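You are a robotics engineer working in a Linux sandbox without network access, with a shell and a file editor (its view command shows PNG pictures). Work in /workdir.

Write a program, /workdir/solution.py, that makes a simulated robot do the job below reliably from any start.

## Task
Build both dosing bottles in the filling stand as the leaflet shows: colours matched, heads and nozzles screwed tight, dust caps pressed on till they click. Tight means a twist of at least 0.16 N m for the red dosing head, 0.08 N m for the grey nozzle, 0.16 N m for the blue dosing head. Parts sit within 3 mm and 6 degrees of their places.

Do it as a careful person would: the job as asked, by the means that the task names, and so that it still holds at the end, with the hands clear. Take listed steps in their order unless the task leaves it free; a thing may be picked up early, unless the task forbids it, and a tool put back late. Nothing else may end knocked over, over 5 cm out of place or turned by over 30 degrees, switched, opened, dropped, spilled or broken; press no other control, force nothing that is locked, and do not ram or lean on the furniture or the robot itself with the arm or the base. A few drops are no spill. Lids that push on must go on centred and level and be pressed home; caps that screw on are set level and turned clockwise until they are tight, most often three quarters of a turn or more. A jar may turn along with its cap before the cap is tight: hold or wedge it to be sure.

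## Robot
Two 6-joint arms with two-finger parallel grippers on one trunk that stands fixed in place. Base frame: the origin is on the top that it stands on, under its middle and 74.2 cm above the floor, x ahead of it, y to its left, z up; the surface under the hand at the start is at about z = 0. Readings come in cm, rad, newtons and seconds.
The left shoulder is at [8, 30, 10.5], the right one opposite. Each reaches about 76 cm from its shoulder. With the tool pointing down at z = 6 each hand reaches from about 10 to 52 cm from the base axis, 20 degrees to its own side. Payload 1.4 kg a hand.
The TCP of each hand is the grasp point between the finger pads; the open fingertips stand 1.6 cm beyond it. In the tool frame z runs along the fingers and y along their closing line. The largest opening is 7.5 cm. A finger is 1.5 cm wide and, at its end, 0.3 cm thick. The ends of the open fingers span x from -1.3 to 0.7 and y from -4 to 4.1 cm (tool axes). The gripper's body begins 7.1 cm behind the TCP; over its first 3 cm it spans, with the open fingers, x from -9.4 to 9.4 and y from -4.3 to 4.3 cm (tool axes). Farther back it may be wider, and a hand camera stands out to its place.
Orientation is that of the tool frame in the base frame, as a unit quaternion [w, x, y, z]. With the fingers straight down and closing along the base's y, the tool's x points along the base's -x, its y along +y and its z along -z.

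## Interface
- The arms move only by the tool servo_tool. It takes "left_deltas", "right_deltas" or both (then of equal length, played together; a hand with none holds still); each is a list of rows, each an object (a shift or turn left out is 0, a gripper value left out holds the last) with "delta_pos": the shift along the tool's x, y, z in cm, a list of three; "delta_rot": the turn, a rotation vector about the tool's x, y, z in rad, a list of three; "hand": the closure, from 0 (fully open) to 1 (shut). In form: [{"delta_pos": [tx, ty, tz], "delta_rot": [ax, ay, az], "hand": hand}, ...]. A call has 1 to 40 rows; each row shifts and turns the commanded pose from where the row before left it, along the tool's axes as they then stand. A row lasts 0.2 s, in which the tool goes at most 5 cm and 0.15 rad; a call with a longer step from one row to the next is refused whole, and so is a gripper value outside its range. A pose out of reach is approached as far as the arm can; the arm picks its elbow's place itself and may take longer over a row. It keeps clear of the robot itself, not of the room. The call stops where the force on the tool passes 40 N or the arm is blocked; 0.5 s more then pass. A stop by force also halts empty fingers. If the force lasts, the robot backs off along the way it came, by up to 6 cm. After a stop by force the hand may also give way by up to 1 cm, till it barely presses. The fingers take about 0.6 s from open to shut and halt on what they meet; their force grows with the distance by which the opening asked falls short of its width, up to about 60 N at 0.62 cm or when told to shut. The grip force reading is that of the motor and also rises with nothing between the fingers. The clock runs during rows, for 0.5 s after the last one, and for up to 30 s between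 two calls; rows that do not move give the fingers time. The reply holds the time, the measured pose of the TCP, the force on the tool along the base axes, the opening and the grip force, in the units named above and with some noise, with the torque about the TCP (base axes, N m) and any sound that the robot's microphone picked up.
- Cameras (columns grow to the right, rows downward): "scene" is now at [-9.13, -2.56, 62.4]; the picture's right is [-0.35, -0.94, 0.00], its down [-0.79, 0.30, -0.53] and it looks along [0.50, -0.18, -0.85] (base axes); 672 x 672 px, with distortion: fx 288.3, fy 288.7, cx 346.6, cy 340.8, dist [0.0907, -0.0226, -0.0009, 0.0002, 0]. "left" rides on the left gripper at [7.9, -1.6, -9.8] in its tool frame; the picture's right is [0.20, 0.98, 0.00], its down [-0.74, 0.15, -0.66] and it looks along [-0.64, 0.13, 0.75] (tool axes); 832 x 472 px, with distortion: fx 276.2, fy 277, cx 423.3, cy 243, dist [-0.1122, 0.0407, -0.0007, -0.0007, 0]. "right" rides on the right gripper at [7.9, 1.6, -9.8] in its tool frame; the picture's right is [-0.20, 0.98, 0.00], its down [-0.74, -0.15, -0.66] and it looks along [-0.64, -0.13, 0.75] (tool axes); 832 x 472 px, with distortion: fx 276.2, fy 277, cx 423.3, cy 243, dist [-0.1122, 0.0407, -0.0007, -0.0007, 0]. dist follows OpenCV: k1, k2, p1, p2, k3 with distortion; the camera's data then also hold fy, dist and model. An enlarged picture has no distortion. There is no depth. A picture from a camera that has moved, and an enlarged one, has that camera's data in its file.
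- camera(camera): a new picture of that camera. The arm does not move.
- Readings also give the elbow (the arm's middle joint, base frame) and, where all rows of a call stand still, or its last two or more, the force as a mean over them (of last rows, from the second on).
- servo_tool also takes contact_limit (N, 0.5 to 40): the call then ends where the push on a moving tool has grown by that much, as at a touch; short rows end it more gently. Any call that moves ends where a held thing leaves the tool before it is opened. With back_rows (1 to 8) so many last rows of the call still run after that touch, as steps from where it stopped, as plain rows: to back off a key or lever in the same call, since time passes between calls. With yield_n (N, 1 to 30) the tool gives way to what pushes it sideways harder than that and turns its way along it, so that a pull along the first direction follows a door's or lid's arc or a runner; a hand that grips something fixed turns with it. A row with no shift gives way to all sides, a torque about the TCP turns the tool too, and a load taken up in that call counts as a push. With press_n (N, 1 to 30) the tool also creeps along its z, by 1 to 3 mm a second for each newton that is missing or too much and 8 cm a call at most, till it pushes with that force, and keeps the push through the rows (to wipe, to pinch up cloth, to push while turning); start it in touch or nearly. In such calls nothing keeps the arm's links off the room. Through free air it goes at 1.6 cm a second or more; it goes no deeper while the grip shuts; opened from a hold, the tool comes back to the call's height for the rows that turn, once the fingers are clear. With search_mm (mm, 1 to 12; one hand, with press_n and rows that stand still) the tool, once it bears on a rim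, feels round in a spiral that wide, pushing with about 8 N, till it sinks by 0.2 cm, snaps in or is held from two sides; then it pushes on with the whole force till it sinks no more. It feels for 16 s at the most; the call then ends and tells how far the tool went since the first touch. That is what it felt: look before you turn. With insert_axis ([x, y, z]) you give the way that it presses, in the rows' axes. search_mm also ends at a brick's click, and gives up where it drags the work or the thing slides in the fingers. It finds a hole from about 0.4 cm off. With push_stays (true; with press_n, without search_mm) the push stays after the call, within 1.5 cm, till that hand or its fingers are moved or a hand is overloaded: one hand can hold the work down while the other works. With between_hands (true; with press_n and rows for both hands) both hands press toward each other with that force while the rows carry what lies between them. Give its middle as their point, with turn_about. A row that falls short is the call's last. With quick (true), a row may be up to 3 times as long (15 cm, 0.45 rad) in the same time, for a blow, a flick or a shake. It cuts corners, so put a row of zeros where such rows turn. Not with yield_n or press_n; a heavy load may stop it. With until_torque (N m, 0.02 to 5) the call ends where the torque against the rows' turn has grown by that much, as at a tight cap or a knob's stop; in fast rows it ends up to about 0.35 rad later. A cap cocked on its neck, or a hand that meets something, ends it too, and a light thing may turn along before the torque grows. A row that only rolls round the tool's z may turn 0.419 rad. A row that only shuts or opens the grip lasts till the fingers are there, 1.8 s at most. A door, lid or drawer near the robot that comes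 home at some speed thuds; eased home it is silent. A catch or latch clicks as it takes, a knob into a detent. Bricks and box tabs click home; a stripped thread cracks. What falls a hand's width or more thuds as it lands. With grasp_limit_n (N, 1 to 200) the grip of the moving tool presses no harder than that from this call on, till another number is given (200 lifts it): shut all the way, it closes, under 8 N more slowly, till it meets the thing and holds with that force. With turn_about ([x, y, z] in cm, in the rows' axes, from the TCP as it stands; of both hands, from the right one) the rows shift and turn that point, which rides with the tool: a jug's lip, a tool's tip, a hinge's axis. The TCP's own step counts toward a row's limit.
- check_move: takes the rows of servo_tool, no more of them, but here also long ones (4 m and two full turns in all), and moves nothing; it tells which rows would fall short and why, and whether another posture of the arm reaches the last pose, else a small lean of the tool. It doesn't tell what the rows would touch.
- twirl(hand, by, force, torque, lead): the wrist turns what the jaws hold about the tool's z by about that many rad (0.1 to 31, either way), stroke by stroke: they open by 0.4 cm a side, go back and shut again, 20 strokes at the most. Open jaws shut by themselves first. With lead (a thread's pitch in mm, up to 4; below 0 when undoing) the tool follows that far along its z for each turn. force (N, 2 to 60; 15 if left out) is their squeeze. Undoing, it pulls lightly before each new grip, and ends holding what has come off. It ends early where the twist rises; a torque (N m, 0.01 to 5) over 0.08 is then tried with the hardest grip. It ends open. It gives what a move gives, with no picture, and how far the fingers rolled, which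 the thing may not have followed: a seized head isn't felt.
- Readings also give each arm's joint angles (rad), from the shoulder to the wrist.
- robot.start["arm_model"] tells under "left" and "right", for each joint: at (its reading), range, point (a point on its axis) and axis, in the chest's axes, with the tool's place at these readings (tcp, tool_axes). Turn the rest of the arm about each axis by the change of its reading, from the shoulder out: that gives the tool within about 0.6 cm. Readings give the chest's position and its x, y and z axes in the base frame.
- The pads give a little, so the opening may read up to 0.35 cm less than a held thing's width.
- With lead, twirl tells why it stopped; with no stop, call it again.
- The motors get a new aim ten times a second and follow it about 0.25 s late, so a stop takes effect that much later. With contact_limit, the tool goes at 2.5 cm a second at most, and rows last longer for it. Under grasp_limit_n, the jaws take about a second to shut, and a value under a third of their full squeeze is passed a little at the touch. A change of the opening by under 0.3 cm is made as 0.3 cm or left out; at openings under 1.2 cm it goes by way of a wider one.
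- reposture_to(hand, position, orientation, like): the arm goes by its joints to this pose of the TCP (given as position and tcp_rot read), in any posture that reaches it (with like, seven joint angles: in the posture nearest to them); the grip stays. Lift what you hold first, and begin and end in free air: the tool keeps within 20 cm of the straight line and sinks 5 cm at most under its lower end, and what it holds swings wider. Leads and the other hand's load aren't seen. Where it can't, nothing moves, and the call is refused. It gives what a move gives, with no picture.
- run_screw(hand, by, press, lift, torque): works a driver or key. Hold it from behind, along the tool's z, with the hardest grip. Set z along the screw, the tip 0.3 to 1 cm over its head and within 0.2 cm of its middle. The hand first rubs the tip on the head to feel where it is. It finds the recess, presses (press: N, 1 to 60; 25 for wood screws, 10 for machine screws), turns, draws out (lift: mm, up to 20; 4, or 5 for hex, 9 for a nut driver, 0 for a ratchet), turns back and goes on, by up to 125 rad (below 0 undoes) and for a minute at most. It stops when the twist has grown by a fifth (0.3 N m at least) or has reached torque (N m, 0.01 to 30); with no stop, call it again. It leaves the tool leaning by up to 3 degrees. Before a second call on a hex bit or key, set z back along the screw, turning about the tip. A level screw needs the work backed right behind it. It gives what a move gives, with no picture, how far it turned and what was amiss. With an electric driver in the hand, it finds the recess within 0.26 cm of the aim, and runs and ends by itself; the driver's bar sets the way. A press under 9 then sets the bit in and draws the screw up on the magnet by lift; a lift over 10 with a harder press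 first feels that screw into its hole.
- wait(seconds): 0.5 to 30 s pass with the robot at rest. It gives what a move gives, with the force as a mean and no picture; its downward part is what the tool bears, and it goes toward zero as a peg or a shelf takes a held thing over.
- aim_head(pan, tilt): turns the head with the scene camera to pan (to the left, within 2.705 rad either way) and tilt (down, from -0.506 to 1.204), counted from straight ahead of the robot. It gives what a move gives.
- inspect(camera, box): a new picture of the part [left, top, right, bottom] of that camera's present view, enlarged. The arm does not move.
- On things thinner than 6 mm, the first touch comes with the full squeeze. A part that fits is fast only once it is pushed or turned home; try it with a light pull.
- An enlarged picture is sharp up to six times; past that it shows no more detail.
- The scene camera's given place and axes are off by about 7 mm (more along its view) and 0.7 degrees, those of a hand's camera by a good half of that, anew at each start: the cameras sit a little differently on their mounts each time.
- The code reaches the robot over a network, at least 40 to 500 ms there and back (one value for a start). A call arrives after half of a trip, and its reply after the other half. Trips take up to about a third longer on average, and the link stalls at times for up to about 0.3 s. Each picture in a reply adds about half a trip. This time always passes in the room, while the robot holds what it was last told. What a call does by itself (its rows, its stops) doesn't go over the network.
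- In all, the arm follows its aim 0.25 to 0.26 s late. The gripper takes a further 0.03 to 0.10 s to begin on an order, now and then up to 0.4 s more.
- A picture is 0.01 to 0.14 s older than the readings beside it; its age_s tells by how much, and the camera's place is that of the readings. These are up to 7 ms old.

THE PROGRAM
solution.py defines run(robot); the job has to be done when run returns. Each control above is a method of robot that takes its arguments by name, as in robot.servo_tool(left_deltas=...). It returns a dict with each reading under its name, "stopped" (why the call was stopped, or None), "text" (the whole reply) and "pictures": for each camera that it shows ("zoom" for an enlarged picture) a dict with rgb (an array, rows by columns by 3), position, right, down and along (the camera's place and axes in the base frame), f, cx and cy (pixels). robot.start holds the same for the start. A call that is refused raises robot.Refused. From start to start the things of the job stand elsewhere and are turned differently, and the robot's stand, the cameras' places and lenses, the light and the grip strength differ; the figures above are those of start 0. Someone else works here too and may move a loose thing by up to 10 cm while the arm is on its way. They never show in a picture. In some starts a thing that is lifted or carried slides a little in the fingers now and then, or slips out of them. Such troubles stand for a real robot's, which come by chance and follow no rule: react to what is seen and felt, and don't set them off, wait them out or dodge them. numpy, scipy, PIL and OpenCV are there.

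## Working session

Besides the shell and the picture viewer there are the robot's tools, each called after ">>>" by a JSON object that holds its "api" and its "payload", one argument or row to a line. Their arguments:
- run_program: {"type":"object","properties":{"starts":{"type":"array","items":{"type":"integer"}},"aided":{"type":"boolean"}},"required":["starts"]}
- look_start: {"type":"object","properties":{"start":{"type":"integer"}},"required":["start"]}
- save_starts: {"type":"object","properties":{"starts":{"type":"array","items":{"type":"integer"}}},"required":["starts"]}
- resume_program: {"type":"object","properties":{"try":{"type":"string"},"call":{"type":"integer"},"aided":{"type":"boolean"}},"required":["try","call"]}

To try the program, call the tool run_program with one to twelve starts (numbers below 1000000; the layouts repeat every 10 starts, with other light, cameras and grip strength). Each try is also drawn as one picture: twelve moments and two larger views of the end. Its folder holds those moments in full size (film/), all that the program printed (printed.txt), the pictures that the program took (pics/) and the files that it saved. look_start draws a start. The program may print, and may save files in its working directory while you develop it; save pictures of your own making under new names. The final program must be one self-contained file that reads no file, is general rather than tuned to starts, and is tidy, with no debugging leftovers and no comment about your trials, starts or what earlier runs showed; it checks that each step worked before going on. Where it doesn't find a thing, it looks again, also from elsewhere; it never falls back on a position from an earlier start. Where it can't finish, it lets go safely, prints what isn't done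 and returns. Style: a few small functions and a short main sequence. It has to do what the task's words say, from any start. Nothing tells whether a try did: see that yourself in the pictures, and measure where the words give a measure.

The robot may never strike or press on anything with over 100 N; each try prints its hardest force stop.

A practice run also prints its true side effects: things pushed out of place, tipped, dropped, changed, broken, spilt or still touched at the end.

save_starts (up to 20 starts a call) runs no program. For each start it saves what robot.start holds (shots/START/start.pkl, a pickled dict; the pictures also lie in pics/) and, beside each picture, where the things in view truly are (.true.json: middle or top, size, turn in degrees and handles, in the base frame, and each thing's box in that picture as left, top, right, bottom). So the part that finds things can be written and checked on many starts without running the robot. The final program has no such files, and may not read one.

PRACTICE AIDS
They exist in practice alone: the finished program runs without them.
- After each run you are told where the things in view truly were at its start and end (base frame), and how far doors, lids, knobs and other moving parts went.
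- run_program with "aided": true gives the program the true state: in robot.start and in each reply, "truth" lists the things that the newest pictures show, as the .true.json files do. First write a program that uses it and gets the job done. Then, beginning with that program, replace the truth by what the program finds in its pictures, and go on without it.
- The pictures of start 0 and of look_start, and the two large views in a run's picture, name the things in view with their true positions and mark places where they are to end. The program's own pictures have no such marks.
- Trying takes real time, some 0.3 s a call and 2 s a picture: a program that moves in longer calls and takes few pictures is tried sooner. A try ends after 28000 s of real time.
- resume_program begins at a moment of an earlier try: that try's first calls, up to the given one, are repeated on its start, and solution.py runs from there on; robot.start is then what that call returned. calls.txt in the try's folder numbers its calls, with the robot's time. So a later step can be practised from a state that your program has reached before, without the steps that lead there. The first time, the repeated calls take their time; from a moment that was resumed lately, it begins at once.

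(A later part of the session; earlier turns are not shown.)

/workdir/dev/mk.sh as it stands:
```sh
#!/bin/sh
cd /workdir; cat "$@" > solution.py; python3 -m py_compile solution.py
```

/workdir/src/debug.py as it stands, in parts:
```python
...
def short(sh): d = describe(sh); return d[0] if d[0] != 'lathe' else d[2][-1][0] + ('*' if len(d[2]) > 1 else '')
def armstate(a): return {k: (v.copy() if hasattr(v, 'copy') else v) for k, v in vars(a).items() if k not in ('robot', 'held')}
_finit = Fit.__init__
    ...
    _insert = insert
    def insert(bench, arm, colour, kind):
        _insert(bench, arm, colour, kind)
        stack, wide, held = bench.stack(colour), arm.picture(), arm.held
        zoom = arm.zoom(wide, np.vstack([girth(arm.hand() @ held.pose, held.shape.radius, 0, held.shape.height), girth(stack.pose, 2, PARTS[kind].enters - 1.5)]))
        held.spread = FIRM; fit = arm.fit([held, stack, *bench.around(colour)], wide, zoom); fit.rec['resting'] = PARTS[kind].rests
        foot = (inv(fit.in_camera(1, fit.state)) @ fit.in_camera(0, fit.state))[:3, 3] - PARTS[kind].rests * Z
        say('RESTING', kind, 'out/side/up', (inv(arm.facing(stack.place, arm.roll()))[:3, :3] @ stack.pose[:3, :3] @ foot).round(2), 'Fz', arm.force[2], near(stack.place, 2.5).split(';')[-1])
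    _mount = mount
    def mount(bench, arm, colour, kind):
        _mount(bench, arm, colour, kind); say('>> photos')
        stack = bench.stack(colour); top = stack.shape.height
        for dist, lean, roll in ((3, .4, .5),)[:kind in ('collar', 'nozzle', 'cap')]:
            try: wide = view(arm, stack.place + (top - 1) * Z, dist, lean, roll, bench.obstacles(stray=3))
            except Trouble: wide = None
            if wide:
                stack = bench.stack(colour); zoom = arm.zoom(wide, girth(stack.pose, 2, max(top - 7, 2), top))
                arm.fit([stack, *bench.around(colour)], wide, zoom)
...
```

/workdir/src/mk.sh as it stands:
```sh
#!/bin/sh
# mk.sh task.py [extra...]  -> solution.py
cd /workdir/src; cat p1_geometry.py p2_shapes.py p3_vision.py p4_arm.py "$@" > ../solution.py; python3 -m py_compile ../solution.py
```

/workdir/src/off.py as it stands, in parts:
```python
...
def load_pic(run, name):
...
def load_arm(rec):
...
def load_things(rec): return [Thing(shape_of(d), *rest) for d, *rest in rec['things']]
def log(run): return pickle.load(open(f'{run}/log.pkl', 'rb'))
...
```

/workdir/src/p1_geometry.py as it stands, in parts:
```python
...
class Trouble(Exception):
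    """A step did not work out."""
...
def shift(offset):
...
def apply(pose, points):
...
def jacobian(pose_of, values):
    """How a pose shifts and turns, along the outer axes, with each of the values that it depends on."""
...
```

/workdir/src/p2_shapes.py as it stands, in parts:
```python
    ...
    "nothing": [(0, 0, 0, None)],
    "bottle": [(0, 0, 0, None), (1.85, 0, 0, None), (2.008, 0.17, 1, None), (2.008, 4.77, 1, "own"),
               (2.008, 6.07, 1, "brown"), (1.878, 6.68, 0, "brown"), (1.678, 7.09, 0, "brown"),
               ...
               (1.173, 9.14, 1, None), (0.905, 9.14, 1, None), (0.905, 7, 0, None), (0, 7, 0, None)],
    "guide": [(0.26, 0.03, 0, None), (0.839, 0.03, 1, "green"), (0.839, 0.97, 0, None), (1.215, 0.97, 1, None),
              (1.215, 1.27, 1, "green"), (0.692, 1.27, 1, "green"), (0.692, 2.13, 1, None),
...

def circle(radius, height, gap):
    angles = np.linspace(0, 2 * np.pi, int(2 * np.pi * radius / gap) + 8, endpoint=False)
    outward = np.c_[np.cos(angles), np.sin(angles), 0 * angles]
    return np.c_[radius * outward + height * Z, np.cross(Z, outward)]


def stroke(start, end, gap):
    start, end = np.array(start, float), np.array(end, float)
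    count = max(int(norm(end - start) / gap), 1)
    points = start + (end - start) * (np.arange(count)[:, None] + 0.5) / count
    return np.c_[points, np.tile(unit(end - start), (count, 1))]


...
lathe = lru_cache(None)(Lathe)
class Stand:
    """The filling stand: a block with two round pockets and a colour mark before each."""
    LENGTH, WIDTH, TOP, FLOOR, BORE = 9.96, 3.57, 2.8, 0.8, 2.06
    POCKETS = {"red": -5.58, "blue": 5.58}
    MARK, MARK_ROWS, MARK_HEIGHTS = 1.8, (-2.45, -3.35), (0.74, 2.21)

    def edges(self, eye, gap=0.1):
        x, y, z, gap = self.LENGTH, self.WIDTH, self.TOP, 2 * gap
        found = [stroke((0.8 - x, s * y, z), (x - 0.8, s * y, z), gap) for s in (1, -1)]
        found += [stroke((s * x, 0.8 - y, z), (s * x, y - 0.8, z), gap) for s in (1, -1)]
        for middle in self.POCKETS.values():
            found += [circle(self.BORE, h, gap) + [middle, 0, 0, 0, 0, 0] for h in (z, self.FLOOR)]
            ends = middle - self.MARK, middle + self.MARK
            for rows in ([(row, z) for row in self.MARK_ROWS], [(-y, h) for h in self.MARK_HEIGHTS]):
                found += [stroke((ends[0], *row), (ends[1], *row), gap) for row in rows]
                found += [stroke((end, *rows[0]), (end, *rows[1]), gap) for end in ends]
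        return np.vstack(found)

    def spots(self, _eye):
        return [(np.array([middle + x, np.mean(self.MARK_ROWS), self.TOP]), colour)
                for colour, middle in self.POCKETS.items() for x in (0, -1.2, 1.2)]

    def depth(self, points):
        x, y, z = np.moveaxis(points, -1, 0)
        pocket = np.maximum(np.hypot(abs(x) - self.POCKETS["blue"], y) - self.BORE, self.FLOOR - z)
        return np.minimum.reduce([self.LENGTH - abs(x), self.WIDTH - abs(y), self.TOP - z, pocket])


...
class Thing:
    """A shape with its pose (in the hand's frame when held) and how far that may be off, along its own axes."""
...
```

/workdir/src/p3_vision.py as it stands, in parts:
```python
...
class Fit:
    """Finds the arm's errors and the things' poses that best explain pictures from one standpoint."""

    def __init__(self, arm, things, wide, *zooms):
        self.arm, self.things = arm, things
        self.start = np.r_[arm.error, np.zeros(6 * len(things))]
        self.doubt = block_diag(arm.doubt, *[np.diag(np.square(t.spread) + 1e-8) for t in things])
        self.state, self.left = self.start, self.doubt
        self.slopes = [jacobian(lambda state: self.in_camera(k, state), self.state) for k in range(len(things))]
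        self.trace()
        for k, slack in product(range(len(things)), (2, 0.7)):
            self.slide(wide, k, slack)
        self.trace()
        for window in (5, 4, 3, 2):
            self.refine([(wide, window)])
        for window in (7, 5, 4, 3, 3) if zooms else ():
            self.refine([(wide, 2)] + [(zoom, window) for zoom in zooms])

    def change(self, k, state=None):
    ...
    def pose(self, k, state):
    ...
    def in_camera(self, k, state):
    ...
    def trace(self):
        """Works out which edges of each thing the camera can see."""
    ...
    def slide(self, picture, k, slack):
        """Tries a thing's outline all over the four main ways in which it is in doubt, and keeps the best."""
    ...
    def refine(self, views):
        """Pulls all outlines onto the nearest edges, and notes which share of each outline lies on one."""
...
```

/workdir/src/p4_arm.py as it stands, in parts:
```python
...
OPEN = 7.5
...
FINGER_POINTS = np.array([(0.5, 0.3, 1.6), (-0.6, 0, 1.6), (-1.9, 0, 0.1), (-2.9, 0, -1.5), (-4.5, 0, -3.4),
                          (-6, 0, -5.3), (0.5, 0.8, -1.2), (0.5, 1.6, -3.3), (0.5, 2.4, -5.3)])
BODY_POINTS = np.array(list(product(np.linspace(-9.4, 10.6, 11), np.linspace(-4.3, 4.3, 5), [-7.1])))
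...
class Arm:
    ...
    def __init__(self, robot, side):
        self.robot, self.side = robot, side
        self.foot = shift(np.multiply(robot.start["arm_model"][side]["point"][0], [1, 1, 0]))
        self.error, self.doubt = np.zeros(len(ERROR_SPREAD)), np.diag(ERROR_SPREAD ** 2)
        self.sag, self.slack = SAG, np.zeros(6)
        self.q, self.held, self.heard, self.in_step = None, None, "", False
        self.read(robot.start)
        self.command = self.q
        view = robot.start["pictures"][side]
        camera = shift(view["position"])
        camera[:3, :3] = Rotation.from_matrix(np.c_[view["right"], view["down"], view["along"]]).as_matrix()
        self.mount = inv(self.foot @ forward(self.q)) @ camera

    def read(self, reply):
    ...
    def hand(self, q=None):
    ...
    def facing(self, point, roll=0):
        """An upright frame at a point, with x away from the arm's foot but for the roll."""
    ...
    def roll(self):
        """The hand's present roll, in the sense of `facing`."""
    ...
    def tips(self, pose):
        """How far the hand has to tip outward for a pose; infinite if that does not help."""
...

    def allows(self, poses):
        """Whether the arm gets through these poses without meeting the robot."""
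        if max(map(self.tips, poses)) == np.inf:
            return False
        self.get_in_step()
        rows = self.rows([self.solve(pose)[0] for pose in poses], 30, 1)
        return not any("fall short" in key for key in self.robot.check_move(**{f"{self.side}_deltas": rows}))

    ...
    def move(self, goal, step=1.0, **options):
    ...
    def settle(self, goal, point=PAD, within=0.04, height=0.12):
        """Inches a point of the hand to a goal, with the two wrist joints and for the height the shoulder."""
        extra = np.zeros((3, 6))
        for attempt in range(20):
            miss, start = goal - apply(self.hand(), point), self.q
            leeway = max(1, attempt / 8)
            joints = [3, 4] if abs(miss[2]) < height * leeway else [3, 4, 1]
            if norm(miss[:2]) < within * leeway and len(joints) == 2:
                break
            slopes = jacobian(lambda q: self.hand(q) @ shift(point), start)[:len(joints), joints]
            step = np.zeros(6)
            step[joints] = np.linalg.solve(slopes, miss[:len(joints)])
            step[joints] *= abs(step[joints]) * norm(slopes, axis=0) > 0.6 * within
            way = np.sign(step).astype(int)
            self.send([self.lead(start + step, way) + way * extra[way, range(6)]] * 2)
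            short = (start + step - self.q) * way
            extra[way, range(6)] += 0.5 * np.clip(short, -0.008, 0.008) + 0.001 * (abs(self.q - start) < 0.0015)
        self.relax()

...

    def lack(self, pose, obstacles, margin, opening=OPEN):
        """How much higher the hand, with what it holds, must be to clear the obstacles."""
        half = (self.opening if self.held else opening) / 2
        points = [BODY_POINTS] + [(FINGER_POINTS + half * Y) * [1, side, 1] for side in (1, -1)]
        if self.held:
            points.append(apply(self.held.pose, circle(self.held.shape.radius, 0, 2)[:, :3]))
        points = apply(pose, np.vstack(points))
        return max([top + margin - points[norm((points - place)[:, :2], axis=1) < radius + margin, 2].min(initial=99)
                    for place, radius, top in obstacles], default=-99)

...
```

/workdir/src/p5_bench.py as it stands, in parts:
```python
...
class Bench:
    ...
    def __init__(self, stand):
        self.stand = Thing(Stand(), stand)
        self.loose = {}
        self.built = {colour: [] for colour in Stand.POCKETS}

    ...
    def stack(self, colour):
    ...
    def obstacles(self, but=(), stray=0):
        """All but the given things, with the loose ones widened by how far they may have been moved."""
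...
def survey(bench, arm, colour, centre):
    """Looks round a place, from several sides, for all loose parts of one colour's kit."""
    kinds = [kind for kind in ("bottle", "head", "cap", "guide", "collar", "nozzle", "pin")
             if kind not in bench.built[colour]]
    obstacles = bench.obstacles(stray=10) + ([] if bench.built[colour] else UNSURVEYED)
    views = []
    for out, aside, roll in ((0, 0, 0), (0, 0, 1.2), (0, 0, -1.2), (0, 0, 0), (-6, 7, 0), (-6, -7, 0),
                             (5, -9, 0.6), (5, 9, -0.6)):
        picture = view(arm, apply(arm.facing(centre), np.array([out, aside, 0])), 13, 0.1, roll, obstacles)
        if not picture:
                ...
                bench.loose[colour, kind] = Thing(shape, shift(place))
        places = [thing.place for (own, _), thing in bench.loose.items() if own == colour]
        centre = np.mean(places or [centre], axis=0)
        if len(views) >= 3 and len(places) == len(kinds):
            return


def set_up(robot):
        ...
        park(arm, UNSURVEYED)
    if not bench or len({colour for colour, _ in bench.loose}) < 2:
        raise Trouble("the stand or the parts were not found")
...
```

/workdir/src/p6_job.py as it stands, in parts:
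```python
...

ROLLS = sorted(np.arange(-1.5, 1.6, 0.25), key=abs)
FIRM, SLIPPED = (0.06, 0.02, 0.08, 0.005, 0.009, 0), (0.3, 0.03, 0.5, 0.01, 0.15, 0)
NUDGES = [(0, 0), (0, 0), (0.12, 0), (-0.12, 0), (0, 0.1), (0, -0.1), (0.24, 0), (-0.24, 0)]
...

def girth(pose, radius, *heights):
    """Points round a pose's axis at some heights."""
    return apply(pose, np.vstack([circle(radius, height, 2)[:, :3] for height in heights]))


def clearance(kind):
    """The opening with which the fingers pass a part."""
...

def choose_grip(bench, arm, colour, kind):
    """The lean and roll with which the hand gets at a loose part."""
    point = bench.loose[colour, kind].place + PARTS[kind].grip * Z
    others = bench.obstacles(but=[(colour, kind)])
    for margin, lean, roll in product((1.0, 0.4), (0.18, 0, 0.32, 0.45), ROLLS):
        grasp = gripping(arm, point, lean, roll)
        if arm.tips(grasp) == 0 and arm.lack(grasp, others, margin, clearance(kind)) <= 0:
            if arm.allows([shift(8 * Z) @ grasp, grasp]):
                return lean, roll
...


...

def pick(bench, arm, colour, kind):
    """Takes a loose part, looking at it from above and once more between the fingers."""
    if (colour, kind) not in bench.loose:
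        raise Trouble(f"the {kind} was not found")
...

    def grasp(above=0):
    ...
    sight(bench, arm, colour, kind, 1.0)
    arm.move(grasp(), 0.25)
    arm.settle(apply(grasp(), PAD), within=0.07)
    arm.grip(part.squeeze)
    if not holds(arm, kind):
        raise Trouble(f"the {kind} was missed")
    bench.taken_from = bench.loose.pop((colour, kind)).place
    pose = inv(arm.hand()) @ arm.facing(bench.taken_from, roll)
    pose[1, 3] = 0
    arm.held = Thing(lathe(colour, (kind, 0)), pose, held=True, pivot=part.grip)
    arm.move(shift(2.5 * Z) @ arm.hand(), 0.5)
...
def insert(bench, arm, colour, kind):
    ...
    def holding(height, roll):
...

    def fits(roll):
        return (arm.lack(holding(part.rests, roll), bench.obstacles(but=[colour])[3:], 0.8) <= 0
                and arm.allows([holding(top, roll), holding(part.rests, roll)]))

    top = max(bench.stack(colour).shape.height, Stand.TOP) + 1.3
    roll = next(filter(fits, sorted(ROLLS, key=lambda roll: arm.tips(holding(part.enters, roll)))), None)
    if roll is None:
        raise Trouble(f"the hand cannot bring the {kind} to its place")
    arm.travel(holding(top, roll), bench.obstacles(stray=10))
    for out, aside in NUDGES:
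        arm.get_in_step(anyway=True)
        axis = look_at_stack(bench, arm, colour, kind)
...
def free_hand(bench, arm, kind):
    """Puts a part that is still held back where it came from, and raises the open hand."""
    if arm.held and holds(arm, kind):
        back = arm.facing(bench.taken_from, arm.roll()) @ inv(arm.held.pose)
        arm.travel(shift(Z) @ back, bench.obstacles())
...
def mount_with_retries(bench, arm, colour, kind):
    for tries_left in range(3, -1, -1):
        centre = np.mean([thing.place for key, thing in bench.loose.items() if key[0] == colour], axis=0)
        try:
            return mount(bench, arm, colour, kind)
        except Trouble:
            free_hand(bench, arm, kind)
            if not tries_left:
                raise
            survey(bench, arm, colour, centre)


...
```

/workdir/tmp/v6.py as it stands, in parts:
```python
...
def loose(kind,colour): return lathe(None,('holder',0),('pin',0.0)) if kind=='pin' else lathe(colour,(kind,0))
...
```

```bash
cd /workdir && python3 - <<'EOF'
s=open('src/p2_shapes.py').read()
a=s.index('    "bottle":'); b=s.index('    "guide":')
s=s[:a]+'''    "bottle": [(0, 0, 0, None), (1.85, 0, 0, None), (2.004, 0.22, 1, None), (2.004, 4.8, 1, "own"),
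               (2.004, 6.1, 1, "brown"), (1.886, 6.69, 0, "brown"), (1.685, 7.09, 0, "brown"),
               (1.167, 7.67, 0, "brown"), (1.167, 8.13, 0, None), (1.225, 8.18, 0, "brown"), (1.225, 8.72, 0, None),
               (1.159, 9.18, 1, None), (0.932, 9.18, 1, None), (0.932, 7, 0, None), (0, 7, 0, None)],
'''+s[b:]
a=s.index('    "head":'); b=s.index('}\n\n\ndef circle')
s=s[:a]+'''    "head": [(1.3, 0, 0, None), (1.6, 0, 0, None), (1.78, 0.2, 1, "own"), (1.78, 1.81, 1, None),
             (1.64, 2.03, 0, "white"), (1.4, 2.03, 0, None), (1.4, 2.88, 1, None), (1.25, 2.88, 0, "white"),
             (1.25, 3.89, 1, "white"), (0.745, 3.89, 0, "white"), (0.745, 5.27, 1, None), (0.65, 5.39, 1, None),
             (0.335, 5.39, 1, None), (0.335, 3.7, 0, None), (1.3, 1.6, 0, None)],
    "collar": [(1.44, 0, 1, None), (1.98, 0, 1, "black"), (1.98, 0.76, 1, None), (1.92, 0.82, 0, "black"),
               (1.49, 0.82, 0, None), (1.42, 0.75, 1, "black")],
    "nozzle": [(0.75, 0, 0, None), (1.07, 0, 0, None), (1.129, 0.08, 1, "grey"), (1.129, 1.07, 1, None),
               (1.072, 1.3, 1, "grey"), (0.498, 2.27, 0, None), (0.394, 2.56, 1, None), (0.138, 2.56, 1, None),
               (0.138, 1.3, 0, None), (0.75, 1.3, 0, None)],
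    "cap": [(1.4, 0, 0, None), (1.595, 0, 1, "own"), (1.595, 3.99, 1, None), (1.397, 4.19, 1, "own"),
            (0, 4.19, 0, None), (0, 4.05, 0, None), (1.4, 3.9, 0, None)],
'''+s[b:]
s=s.replace("9.96, 3.57, 2.8, 0.8, 2.06","9.91, 3.55, 2.8, 0.8, 2.09").replace('{"red": -5.58, "blue": 5.58}','{"red": -5.57, "blue": 5.57}').replace("(-2.45, -3.35), (0.74, 2.21)","(-2.45, -3.36), (0.69, 2.2)")
open('src/p2_shapes.py','w').write(s)
EOF
cat > tmp/rest.py <<'EOF'
exec(open('src/off.py').read())
# model bias: refit resting records with free depth
for run in sys.argv[1:]:
    for r in log(run):
        if 'resting' not in r: continue
        a=load_arm(r); th=load_things(r); pics=[load_pic(run,n) for n in r['pics']]; out=[]
        for it in range(4):
            th[0].spread=(.15,.02,.15,.005,.009,0); f=Fit(a,th,*pics); th[0].pose=f.pose(0,f.state)
        foot=(inv(f.in_camera(1,f.state))@f.in_camera(0,f.state))[:3,3]-r['resting']*Z
        print(r['n'],r['things'][0][0][2][0][0],(inv(a.facing(th[1].place,a.roll()))[:3,:3]@th[1].pose[:3,:3]@foot).round(2),f.matches.round(2))
EOF
python3 tmp/rest.py runs/036_start101; python3 tmp/rest.py runs/036_start10[5-8] | grep bottle
```

```text
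251 bottle [-0.08  0.05  0.03] [0.75 0.   0.71 0.   0.94]
313 bottle [-0.06 -0.06 -0.  ] [0.84 0.   0.89 0.77 0.89]
361 guide [ 0.05 -0.01 -0.12] [0.87 0.8  0.87 0.47 0.53]
400 guide [-0.    0.01  0.02] [0.92 0.71 0.85 0.84 0.74]
440 pin [-0.02 -0.   -0.01] [0.9  0.73 0.81 0.69 0.79]
478 pin [-0.02  0.03  0.01] [0.87 0.8  0.77 0.82 0.78]
545 head [ 0.07  0.03 -0.06] [0.79 0.76 0.66 0.71 0.78]
651 head [ 0.04 -0.02 -0.03] [0.8  0.57 0.68 0.7  0.88]
761 collar [-0.01 -0.03 -0.01] [0.87 0.7  0.89 0.59 0.68]
814 collar [-0.06  0.03  0.04] [0.96 0.76 0.83 0.51 0.78]
879 nozzle [ 0.05 -0.01 -0.  ] [0.74 0.54 0.85 0.71 0.84]
1044 nozzle [ 0.01 -0.04  0.02] [0.76 0.51 0.74 0.5  0.98]
1174 cap [-0.07  0.01  0.03] [0.97 0.73 0.97 0.63 0.9 ]
1236 cap [-0.05  0.02  0.06] [0.98 0.74 0.53 0.93 0.94]
154 bottle [-0.08 -0.02  0.01] [0.81 0.   0.88 0.   0.99]
192 bottle [-0.06 -0.    0.01] [0.78 0.   0.86 0.74 0.98]
154 bottle [-0.04  0.03  0.02] [0.79 0.   0.88 0.   0.94]
192 bottle [-0.09  0.03  0.04] [0.82 0.   0.83 0.83 0.94]
157 bottle [-0.07 -0.04  0.05] [0.78 0.   0.79 0.   0.91]
201 bottle [-0.06  0.    0.02] [0.81 0.   0.8  0.67 0.92]
159 bottle [-0.06 -0.06  0.04] [0.78 0.   0.79 0.   0.91]
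198 bottle [-0.09 -0.05  0.  ] [0.77 0.   0.78 0.77 0.94]
```

```bash
cd /workdir && cat > tmp/fb.py <<'EOF'
exec(open('src/off.py').read())
from multiprocessing import Pool
class FitB(Fit):
    def __init__(self, arm, things, wide, *zooms, mode=0):
        self.arm, self.things = arm, things
        self.start = np.r_[arm.error, np.zeros(6 * len(things))]
        self.doubt = block_diag(arm.doubt, *[np.diag(np.square(t.spread) + 1e-8) for t in things])
        self.state, self.left = self.start, self.doubt
        self.slopes = [jacobian(lambda state: self.in_camera(k, state), self.state) for k in range(len(things))]
        self.trace()
        for k, slack in product(range(len(things)), (2, 0.7)):
            self.slide(wide, k, slack)
        self.trace()
        for window in (5, 4, 3, 2):
            self.refine([(wide, window)])
        if mode:
            t={1:.03,2:.01,3:.003}[mode]
            self.left = inv((1-t)*inv(self.doubt) + t * inv(self.left))
            for k in range(len(things)): self.slide(zooms[0], k, 1)
        for window in ((7, 5, 4, 3, 3) if mode<2 else (5,4,3,3)):
            self.refine([(wide, 2)] + [(zoom, window) for zoom in zooms])
def job(a):
    run,r=a; pics=[load_pic(run,n) for n in r['pics']]; out=[]
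    for mode in range(4):
        t=time.process_time(); f=FitB(load_arm(r),load_things(r),*pics,mode=mode); out.append([f.matches[0],f.matches[1],f.matches[-1],time.process_time()-t])
    return out
recs=[]
for x in sys.argv[1:]:
    run,_,lim=x.partition(':'); recs+=[(run,r) for r in log(run) if 'things' in r and len(r['pics'])>1 and r['n']<int(lim or 1e9) and r['things'][0][2]!=(0.3, 0.03, 0.5, 0.01, 0.15, 0)]
with Pool(2) as p: out=np.array(p.map(job,recs,4))
print(len(recs)); print(out.mean(0))
best=out[:,:,:2].max(1,keepdims=True); print('loss>0.1', (best-out[:,:,:2]>.1).sum(0))
for (run,r),o in zip(recs,out):
    if (o[:,:2].max(0)-o[:,:2].min(0)).max()>.12: print(run[-3:],r['n'],r['things'][0][0][2][-1][0],o[:,0].round(2),o[:,1].round(2))
EOF
time OMP_NUM_THREADS=1 python3 tmp/fb.py runs/036_start101 runs/036_start10{0,2,4,5,6,7,8}:270
```

```text
237
[[0.796 0.486 0.79  0.149]
 [0.803 0.489 0.79  0.153]
 [0.8   0.489 0.79  0.146]
 [0.8   0.491 0.79  0.149]]
loss>0.1 [[7 2]
 [0 1]
 [4 0]
 [5 0]]
101 495 head [0.37 0.81 0.81 0.81] [0.52 0.52 0.52 0.52]
101 835 nozzle [0.38 0.75 0.75 0.75] [0.28 0.28 0.28 0.28]
101 839 nozzle [0.47 0.79 0.79 0.79] [0.51 0.5  0.5  0.5 ]
101 969 nozzle [0.58 0.76 0.76 0.76] [0.54 0.55 0.55 0.55]
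102 213 bottle [0.49 0.61 0.49 0.53] [1. 1. 1. 1.]
104 123 bottle [0.51 0.65 0.5  0.51] [0.86 0.85 0.86 0.86]
107 167 bottle [0.78 0.79 0.53 0.51] [0.91 0.91 0.91 0.91]
108 169 bottle [0.64 0.77 0.59 0.62] [0.9 0.9 0.9 0.9]
real	1m21.358s
user	2m37.363s
sys	0m1.573s
```

```bash
cd /workdir && python3 - <<'EOF'
def sub(path, *pairs):
    s=open(path).read()
    for a,b in pairs:
        assert s.count(a)==1,(path,a,s.count(a)); s=s.replace(a,b)
    open(path,'w').write(s)
sub('src/p3_vision.py',
("def __init__(self, arm, things, wide, *zooms):","def __init__(self, arm, things, wide, zoom=None):"),
("""        for window in (7, 5, 4, 3, 3) if zooms else ():
            self.refine([(wide, 2)] + [(zoom, window) for zoom in zooms])
""","""        if zoom:
            self.left = inv(0.97 * inv(self.doubt) + 0.03 * inv(self.left))
            for k in range(len(things)):
                self.slide(zoom, k, 1)
            for window in (7, 5, 4, 3, 3):
                self.refine([(wide, 2), (zoom, window)])
"""))
sub('src/p4_arm.py',
('''    def allows(self, poses):
        """Whether the arm gets through these poses without meeting the robot."""
        if max(map(self.tips, poses)) == np.inf:
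''','''    def allows(self, poses, margin=0.5):
        """Whether the arm gets through these poses, and a little beyond the last, without meeting the robot."""
        inward = self.facing(poses[-1][:3, 3])[:3, :3] @ [-0.7, 0, -0.6]
        poses = [*poses, shift(margin * inward) @ poses[-1]]
        if max(map(self.tips, poses)) == np.inf:
'''),
('''    def lack(self, pose, obstacles, margin, opening=OPEN):
        """How much higher the hand, with what it holds, must be to clear the obstacles."""
        half = (self.opening if self.held else opening) / 2
        points = [BODY_POINTS] + [(FINGER_POINTS + half * Y) * [1, side, 1] for side in (1, -1)]
        if self.held:
            points.append(apply(self.held.pose, circle(self.held.shape.radius, 0, 2)[:, :3]))
        points = apply(pose, np.vstack(points))
''','''    def lack(self, pose, obstacles, margin, openings=(1, 4, OPEN)):
        """How much higher the hand, with what it holds, must be to clear the obstacles."""
        points = [BODY_POINTS]
        if self.held:
            points.append(girth(self.held.pose, self.held.shape.radius, 0))
            openings = [self.opening]
        points += [(FINGER_POINTS + opening / 2 * Y) * [1, side, 1] for opening in openings for side in (1, -1)]
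        points = apply(pose, np.vstack(points))
'''),
("            if norm(miss[:2]) < within * leeway and len(joints) == 2:\n","            if norm(miss[:2]) < within * leeway and len(joints) == 2 or norm(self.force) > 12:\n"),
)
sub('src/p2_shapes.py',
('''def stroke(start''','''def girth(pose, radius, *heights):
    """Points round a pose's axis at some heights."""
    return apply(pose, np.vstack([circle(radius, height, 2)[:, :3] for height in heights]))


def stroke(start'''))
sub('src/p5_bench.py',
("        self.loose = {}\n","        self.loose, self.trays = {}, {}\n"),
("""        places = [thing.place for (own, _), thing in bench.loose.items() if own == colour]
        centre = np.mean(places or [centre], axis=0)
""","""        places = [bench.loose[colour, kind].place for kind in kinds if (colour, kind) in bench.loose]
        if not bench.built[colour]:
            centre = bench.trays[colour] = np.mean(places or [centre], axis=0)
"""),
("""    if not bench or len({colour for colour, _ in bench.loose}) < 2:""","""    if not bench or len(bench.trays) < 2:"""))
sub('src/p6_job.py',
('''def girth(pose, radius, *heights):
    """Points round a pose's axis at some heights."""
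    return apply(pose, np.vstack([circle(radius, height, 2)[:, :3] for height in heights]))


''',''),
("ROLLS = sorted(np.arange(-1.5, 1.6, 0.25), key=abs)\n","ROLLS = np.arange(-1.5, 1.6, 0.25)\nMARGINS = 1.0, 0.4, 0.1\n"),
('''def choose_grip(bench, arm, colour, kind):
    """The lean and roll with which the hand gets at a loose part."""''','''def choose_grip(bench, arm, colour, kind, rolls):
    """The lean and roll with which the hand gets at a loose part."""'''),
("product((1.0, 0.4), (0.18, 0, 0.32, 0.45), ROLLS)","product(MARGINS, (0.18, 0, 0.32, 0.45), rolls)"),
("margin, clearance(kind)) <= 0","margin, [clearance(kind)]) <= 0"),
("arm.allows([shift(8 * Z) @ grasp, grasp])","arm.allows([shift(8 * Z) @ grasp, grasp], margin)"),
("def pick(bench, arm, colour, kind):","def pick(bench, arm, colour, kind, rolls):"),
("choose_grip(bench, arm, colour, kind)\n","choose_grip(bench, arm, colour, kind, rolls)\n"),
("""    arm.move(grasp(), 0.25)
""","""    arm.move(grasp(), 0.25)
    if arm.hand()[2, 3] > grasp(0.5)[2, 3]:
        raise Trouble(f"the fingers do not get down beside the {kind}")
"""),
("""    bench.taken_from = bench.loose.pop((colour, kind)).place
    pose = inv(arm.hand()) @ arm.facing(bench.taken_from, roll)
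    pose[1, 3] = 0
""","""    arm.taken_from = arm.facing(bench.loose.pop((colour, kind)).place, roll)
    if kind == "pin":
        bench.loose[colour, "holder"] = Thing(lathe(colour, ("holder", 0)), arm.taken_from)
    pose = inv(arm.hand()) @ arm.taken_from
    pose[1, 3] = 0
"""),
("def insert(bench, arm, colour, kind):","def insert(bench, arm, colour, kind, rolls):"),
("""    def fits(roll):
        return (arm.lack(holding(part.rests, roll), bench.obstacles(but=[colour])[3:], 0.8) <= 0
                and arm.allows([holding(top, roll), holding(part.rests, roll)]))

    top = max(bench.stack(colour).shape.height, Stand.TOP) + 1.3
    roll = next(filter(fits, sorted(ROLLS, key=lambda roll: arm.tips(holding(part.enters, roll)))), None)
    if roll is None:
        raise""","""    top = max(bench.stack(colour).shape.height, Stand.TOP) + 1.3
    for margin, roll in product(MARGINS, sorted(rolls, key=lambda roll: arm.tips(holding(part.enters, roll)))):
        if (arm.lack(holding(part.rests, roll), bench.obstacles(but=[colour])[3:], margin) <= 0
                and arm.allows([holding(top, roll), holding(part.rests, roll)], margin)):
            break
    else:
        raise"""),
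("def mount(bench, arm, colour, kind):","def mount(bench, arm, colour, kind, rolls):"),
("""    pick(bench, arm, colour, kind)
    insert(bench, arm, colour, kind)
""","""    pick(bench, arm, colour, kind, rolls)
    insert(bench, arm, colour, kind, rolls)
"""),
("back = arm.facing(bench.taken_from, arm.roll()) @ inv(arm.held.pose)","back = arm.taken_from @ inv(arm.held.pose)"),
("""    for tries_left in range(3, -1, -1):
        centre = np.mean([thing.place for key, thing in bench.loose.items() if key[0] == colour], axis=0)
        try:
            return mount(bench, arm, colour, kind)
        except Trouble:
            free_hand(bench, arm, kind)
            if not tries_left:
                raise
            survey(bench, arm, colour, centre)
""","""    for liking in (0, 0, 0.8, -0.8, 1.5):
        try:
            return mount(bench, arm, colour, kind, sorted(ROLLS, key=lambda roll: abs(roll - liking)))
        except Trouble:
            free_hand(bench, arm, kind)
            if liking == 1.5:
                raise
            survey(bench, arm, colour, bench.trays[colour])
"""))
sub('src/debug.py',
("    def insert(bench, arm, colour, kind):\n        _insert(bench, arm, colour, kind)","    def insert(bench, arm, colour, kind, *a):\n        _insert(bench, arm, colour, kind, *a)"),
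("    def mount(bench, arm, colour, kind):\n        _mount(bench, arm, colour, kind)","    def mount(bench, arm, colour, kind, *a):\n        _mount(bench, arm, colour, kind, *a)"),
("((3, .4, .5),)[:kind in ('collar', 'nozzle', 'cap')]","()"),
("if k not in ('robot', 'held')","if k not in ('robot', 'held')"),
)
s=open('src/p4_arm.py').read()
s=s.replace('self.q, self.held, self.heard, self.in_step = None, None, "", False','self.q, self.heard, self.in_step = None, "", False\n        self.held = self.taken_from = None')
open('src/p4_arm.py','w').write(s)
EOF
grep -n "def is_seated" -A12 src/p6_job.py; grep -n "def screw" -A20 src/p6_job.py | grep allows
```

```text
185:def is_seated(bench, arm, colour, kind):
186-    """Raises the hand and checks in a picture that a part sits where it belongs."""
187-    stack, shape = bench.stack(colour), lathe(colour, (kind, 0))
188-    seat = stack.pose @ shift(PARTS[kind].home * Z)
189-    arm.move(arm.over(arm.hand(), [(stack.place, 2, max(seat[2, 3] + shape.height, stack.shape.height))], 0.6), 0.6)
190-    wide = arm.picture()
191-    zoom = arm.zoom(wide, girth(seat, 2, -1, shape.height))
192-    fit = arm.fit([Thing(shape, seat, (0.08, 0.08, 0.3, 0.03, 0.03, 0)), stack, *bench.around(colour)], wide, zoom)
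193-    change = fit.change(0)
194-    return fit.matches[0] > 0.3 and norm(change[:3]) < 0.3 and norm(change[3:]) < 0.1
195-
196-
197-def mount(bench, arm, colour, kind, rolls):
150-        if max(map(arm.tips, poses)) == 0 and arm.allows(poses):
```

```bash
cd /workdir && sh src/mk.sh p5_bench.py p6_job.py debug.py && python3 -m pyflakes solution.py 2>/dev/null | head
free -m
```

```text
               total        used        free      shared  buff/cache   available
Mem:            3984         359        3659          13         179        3625
Swap:              0           0           0
```

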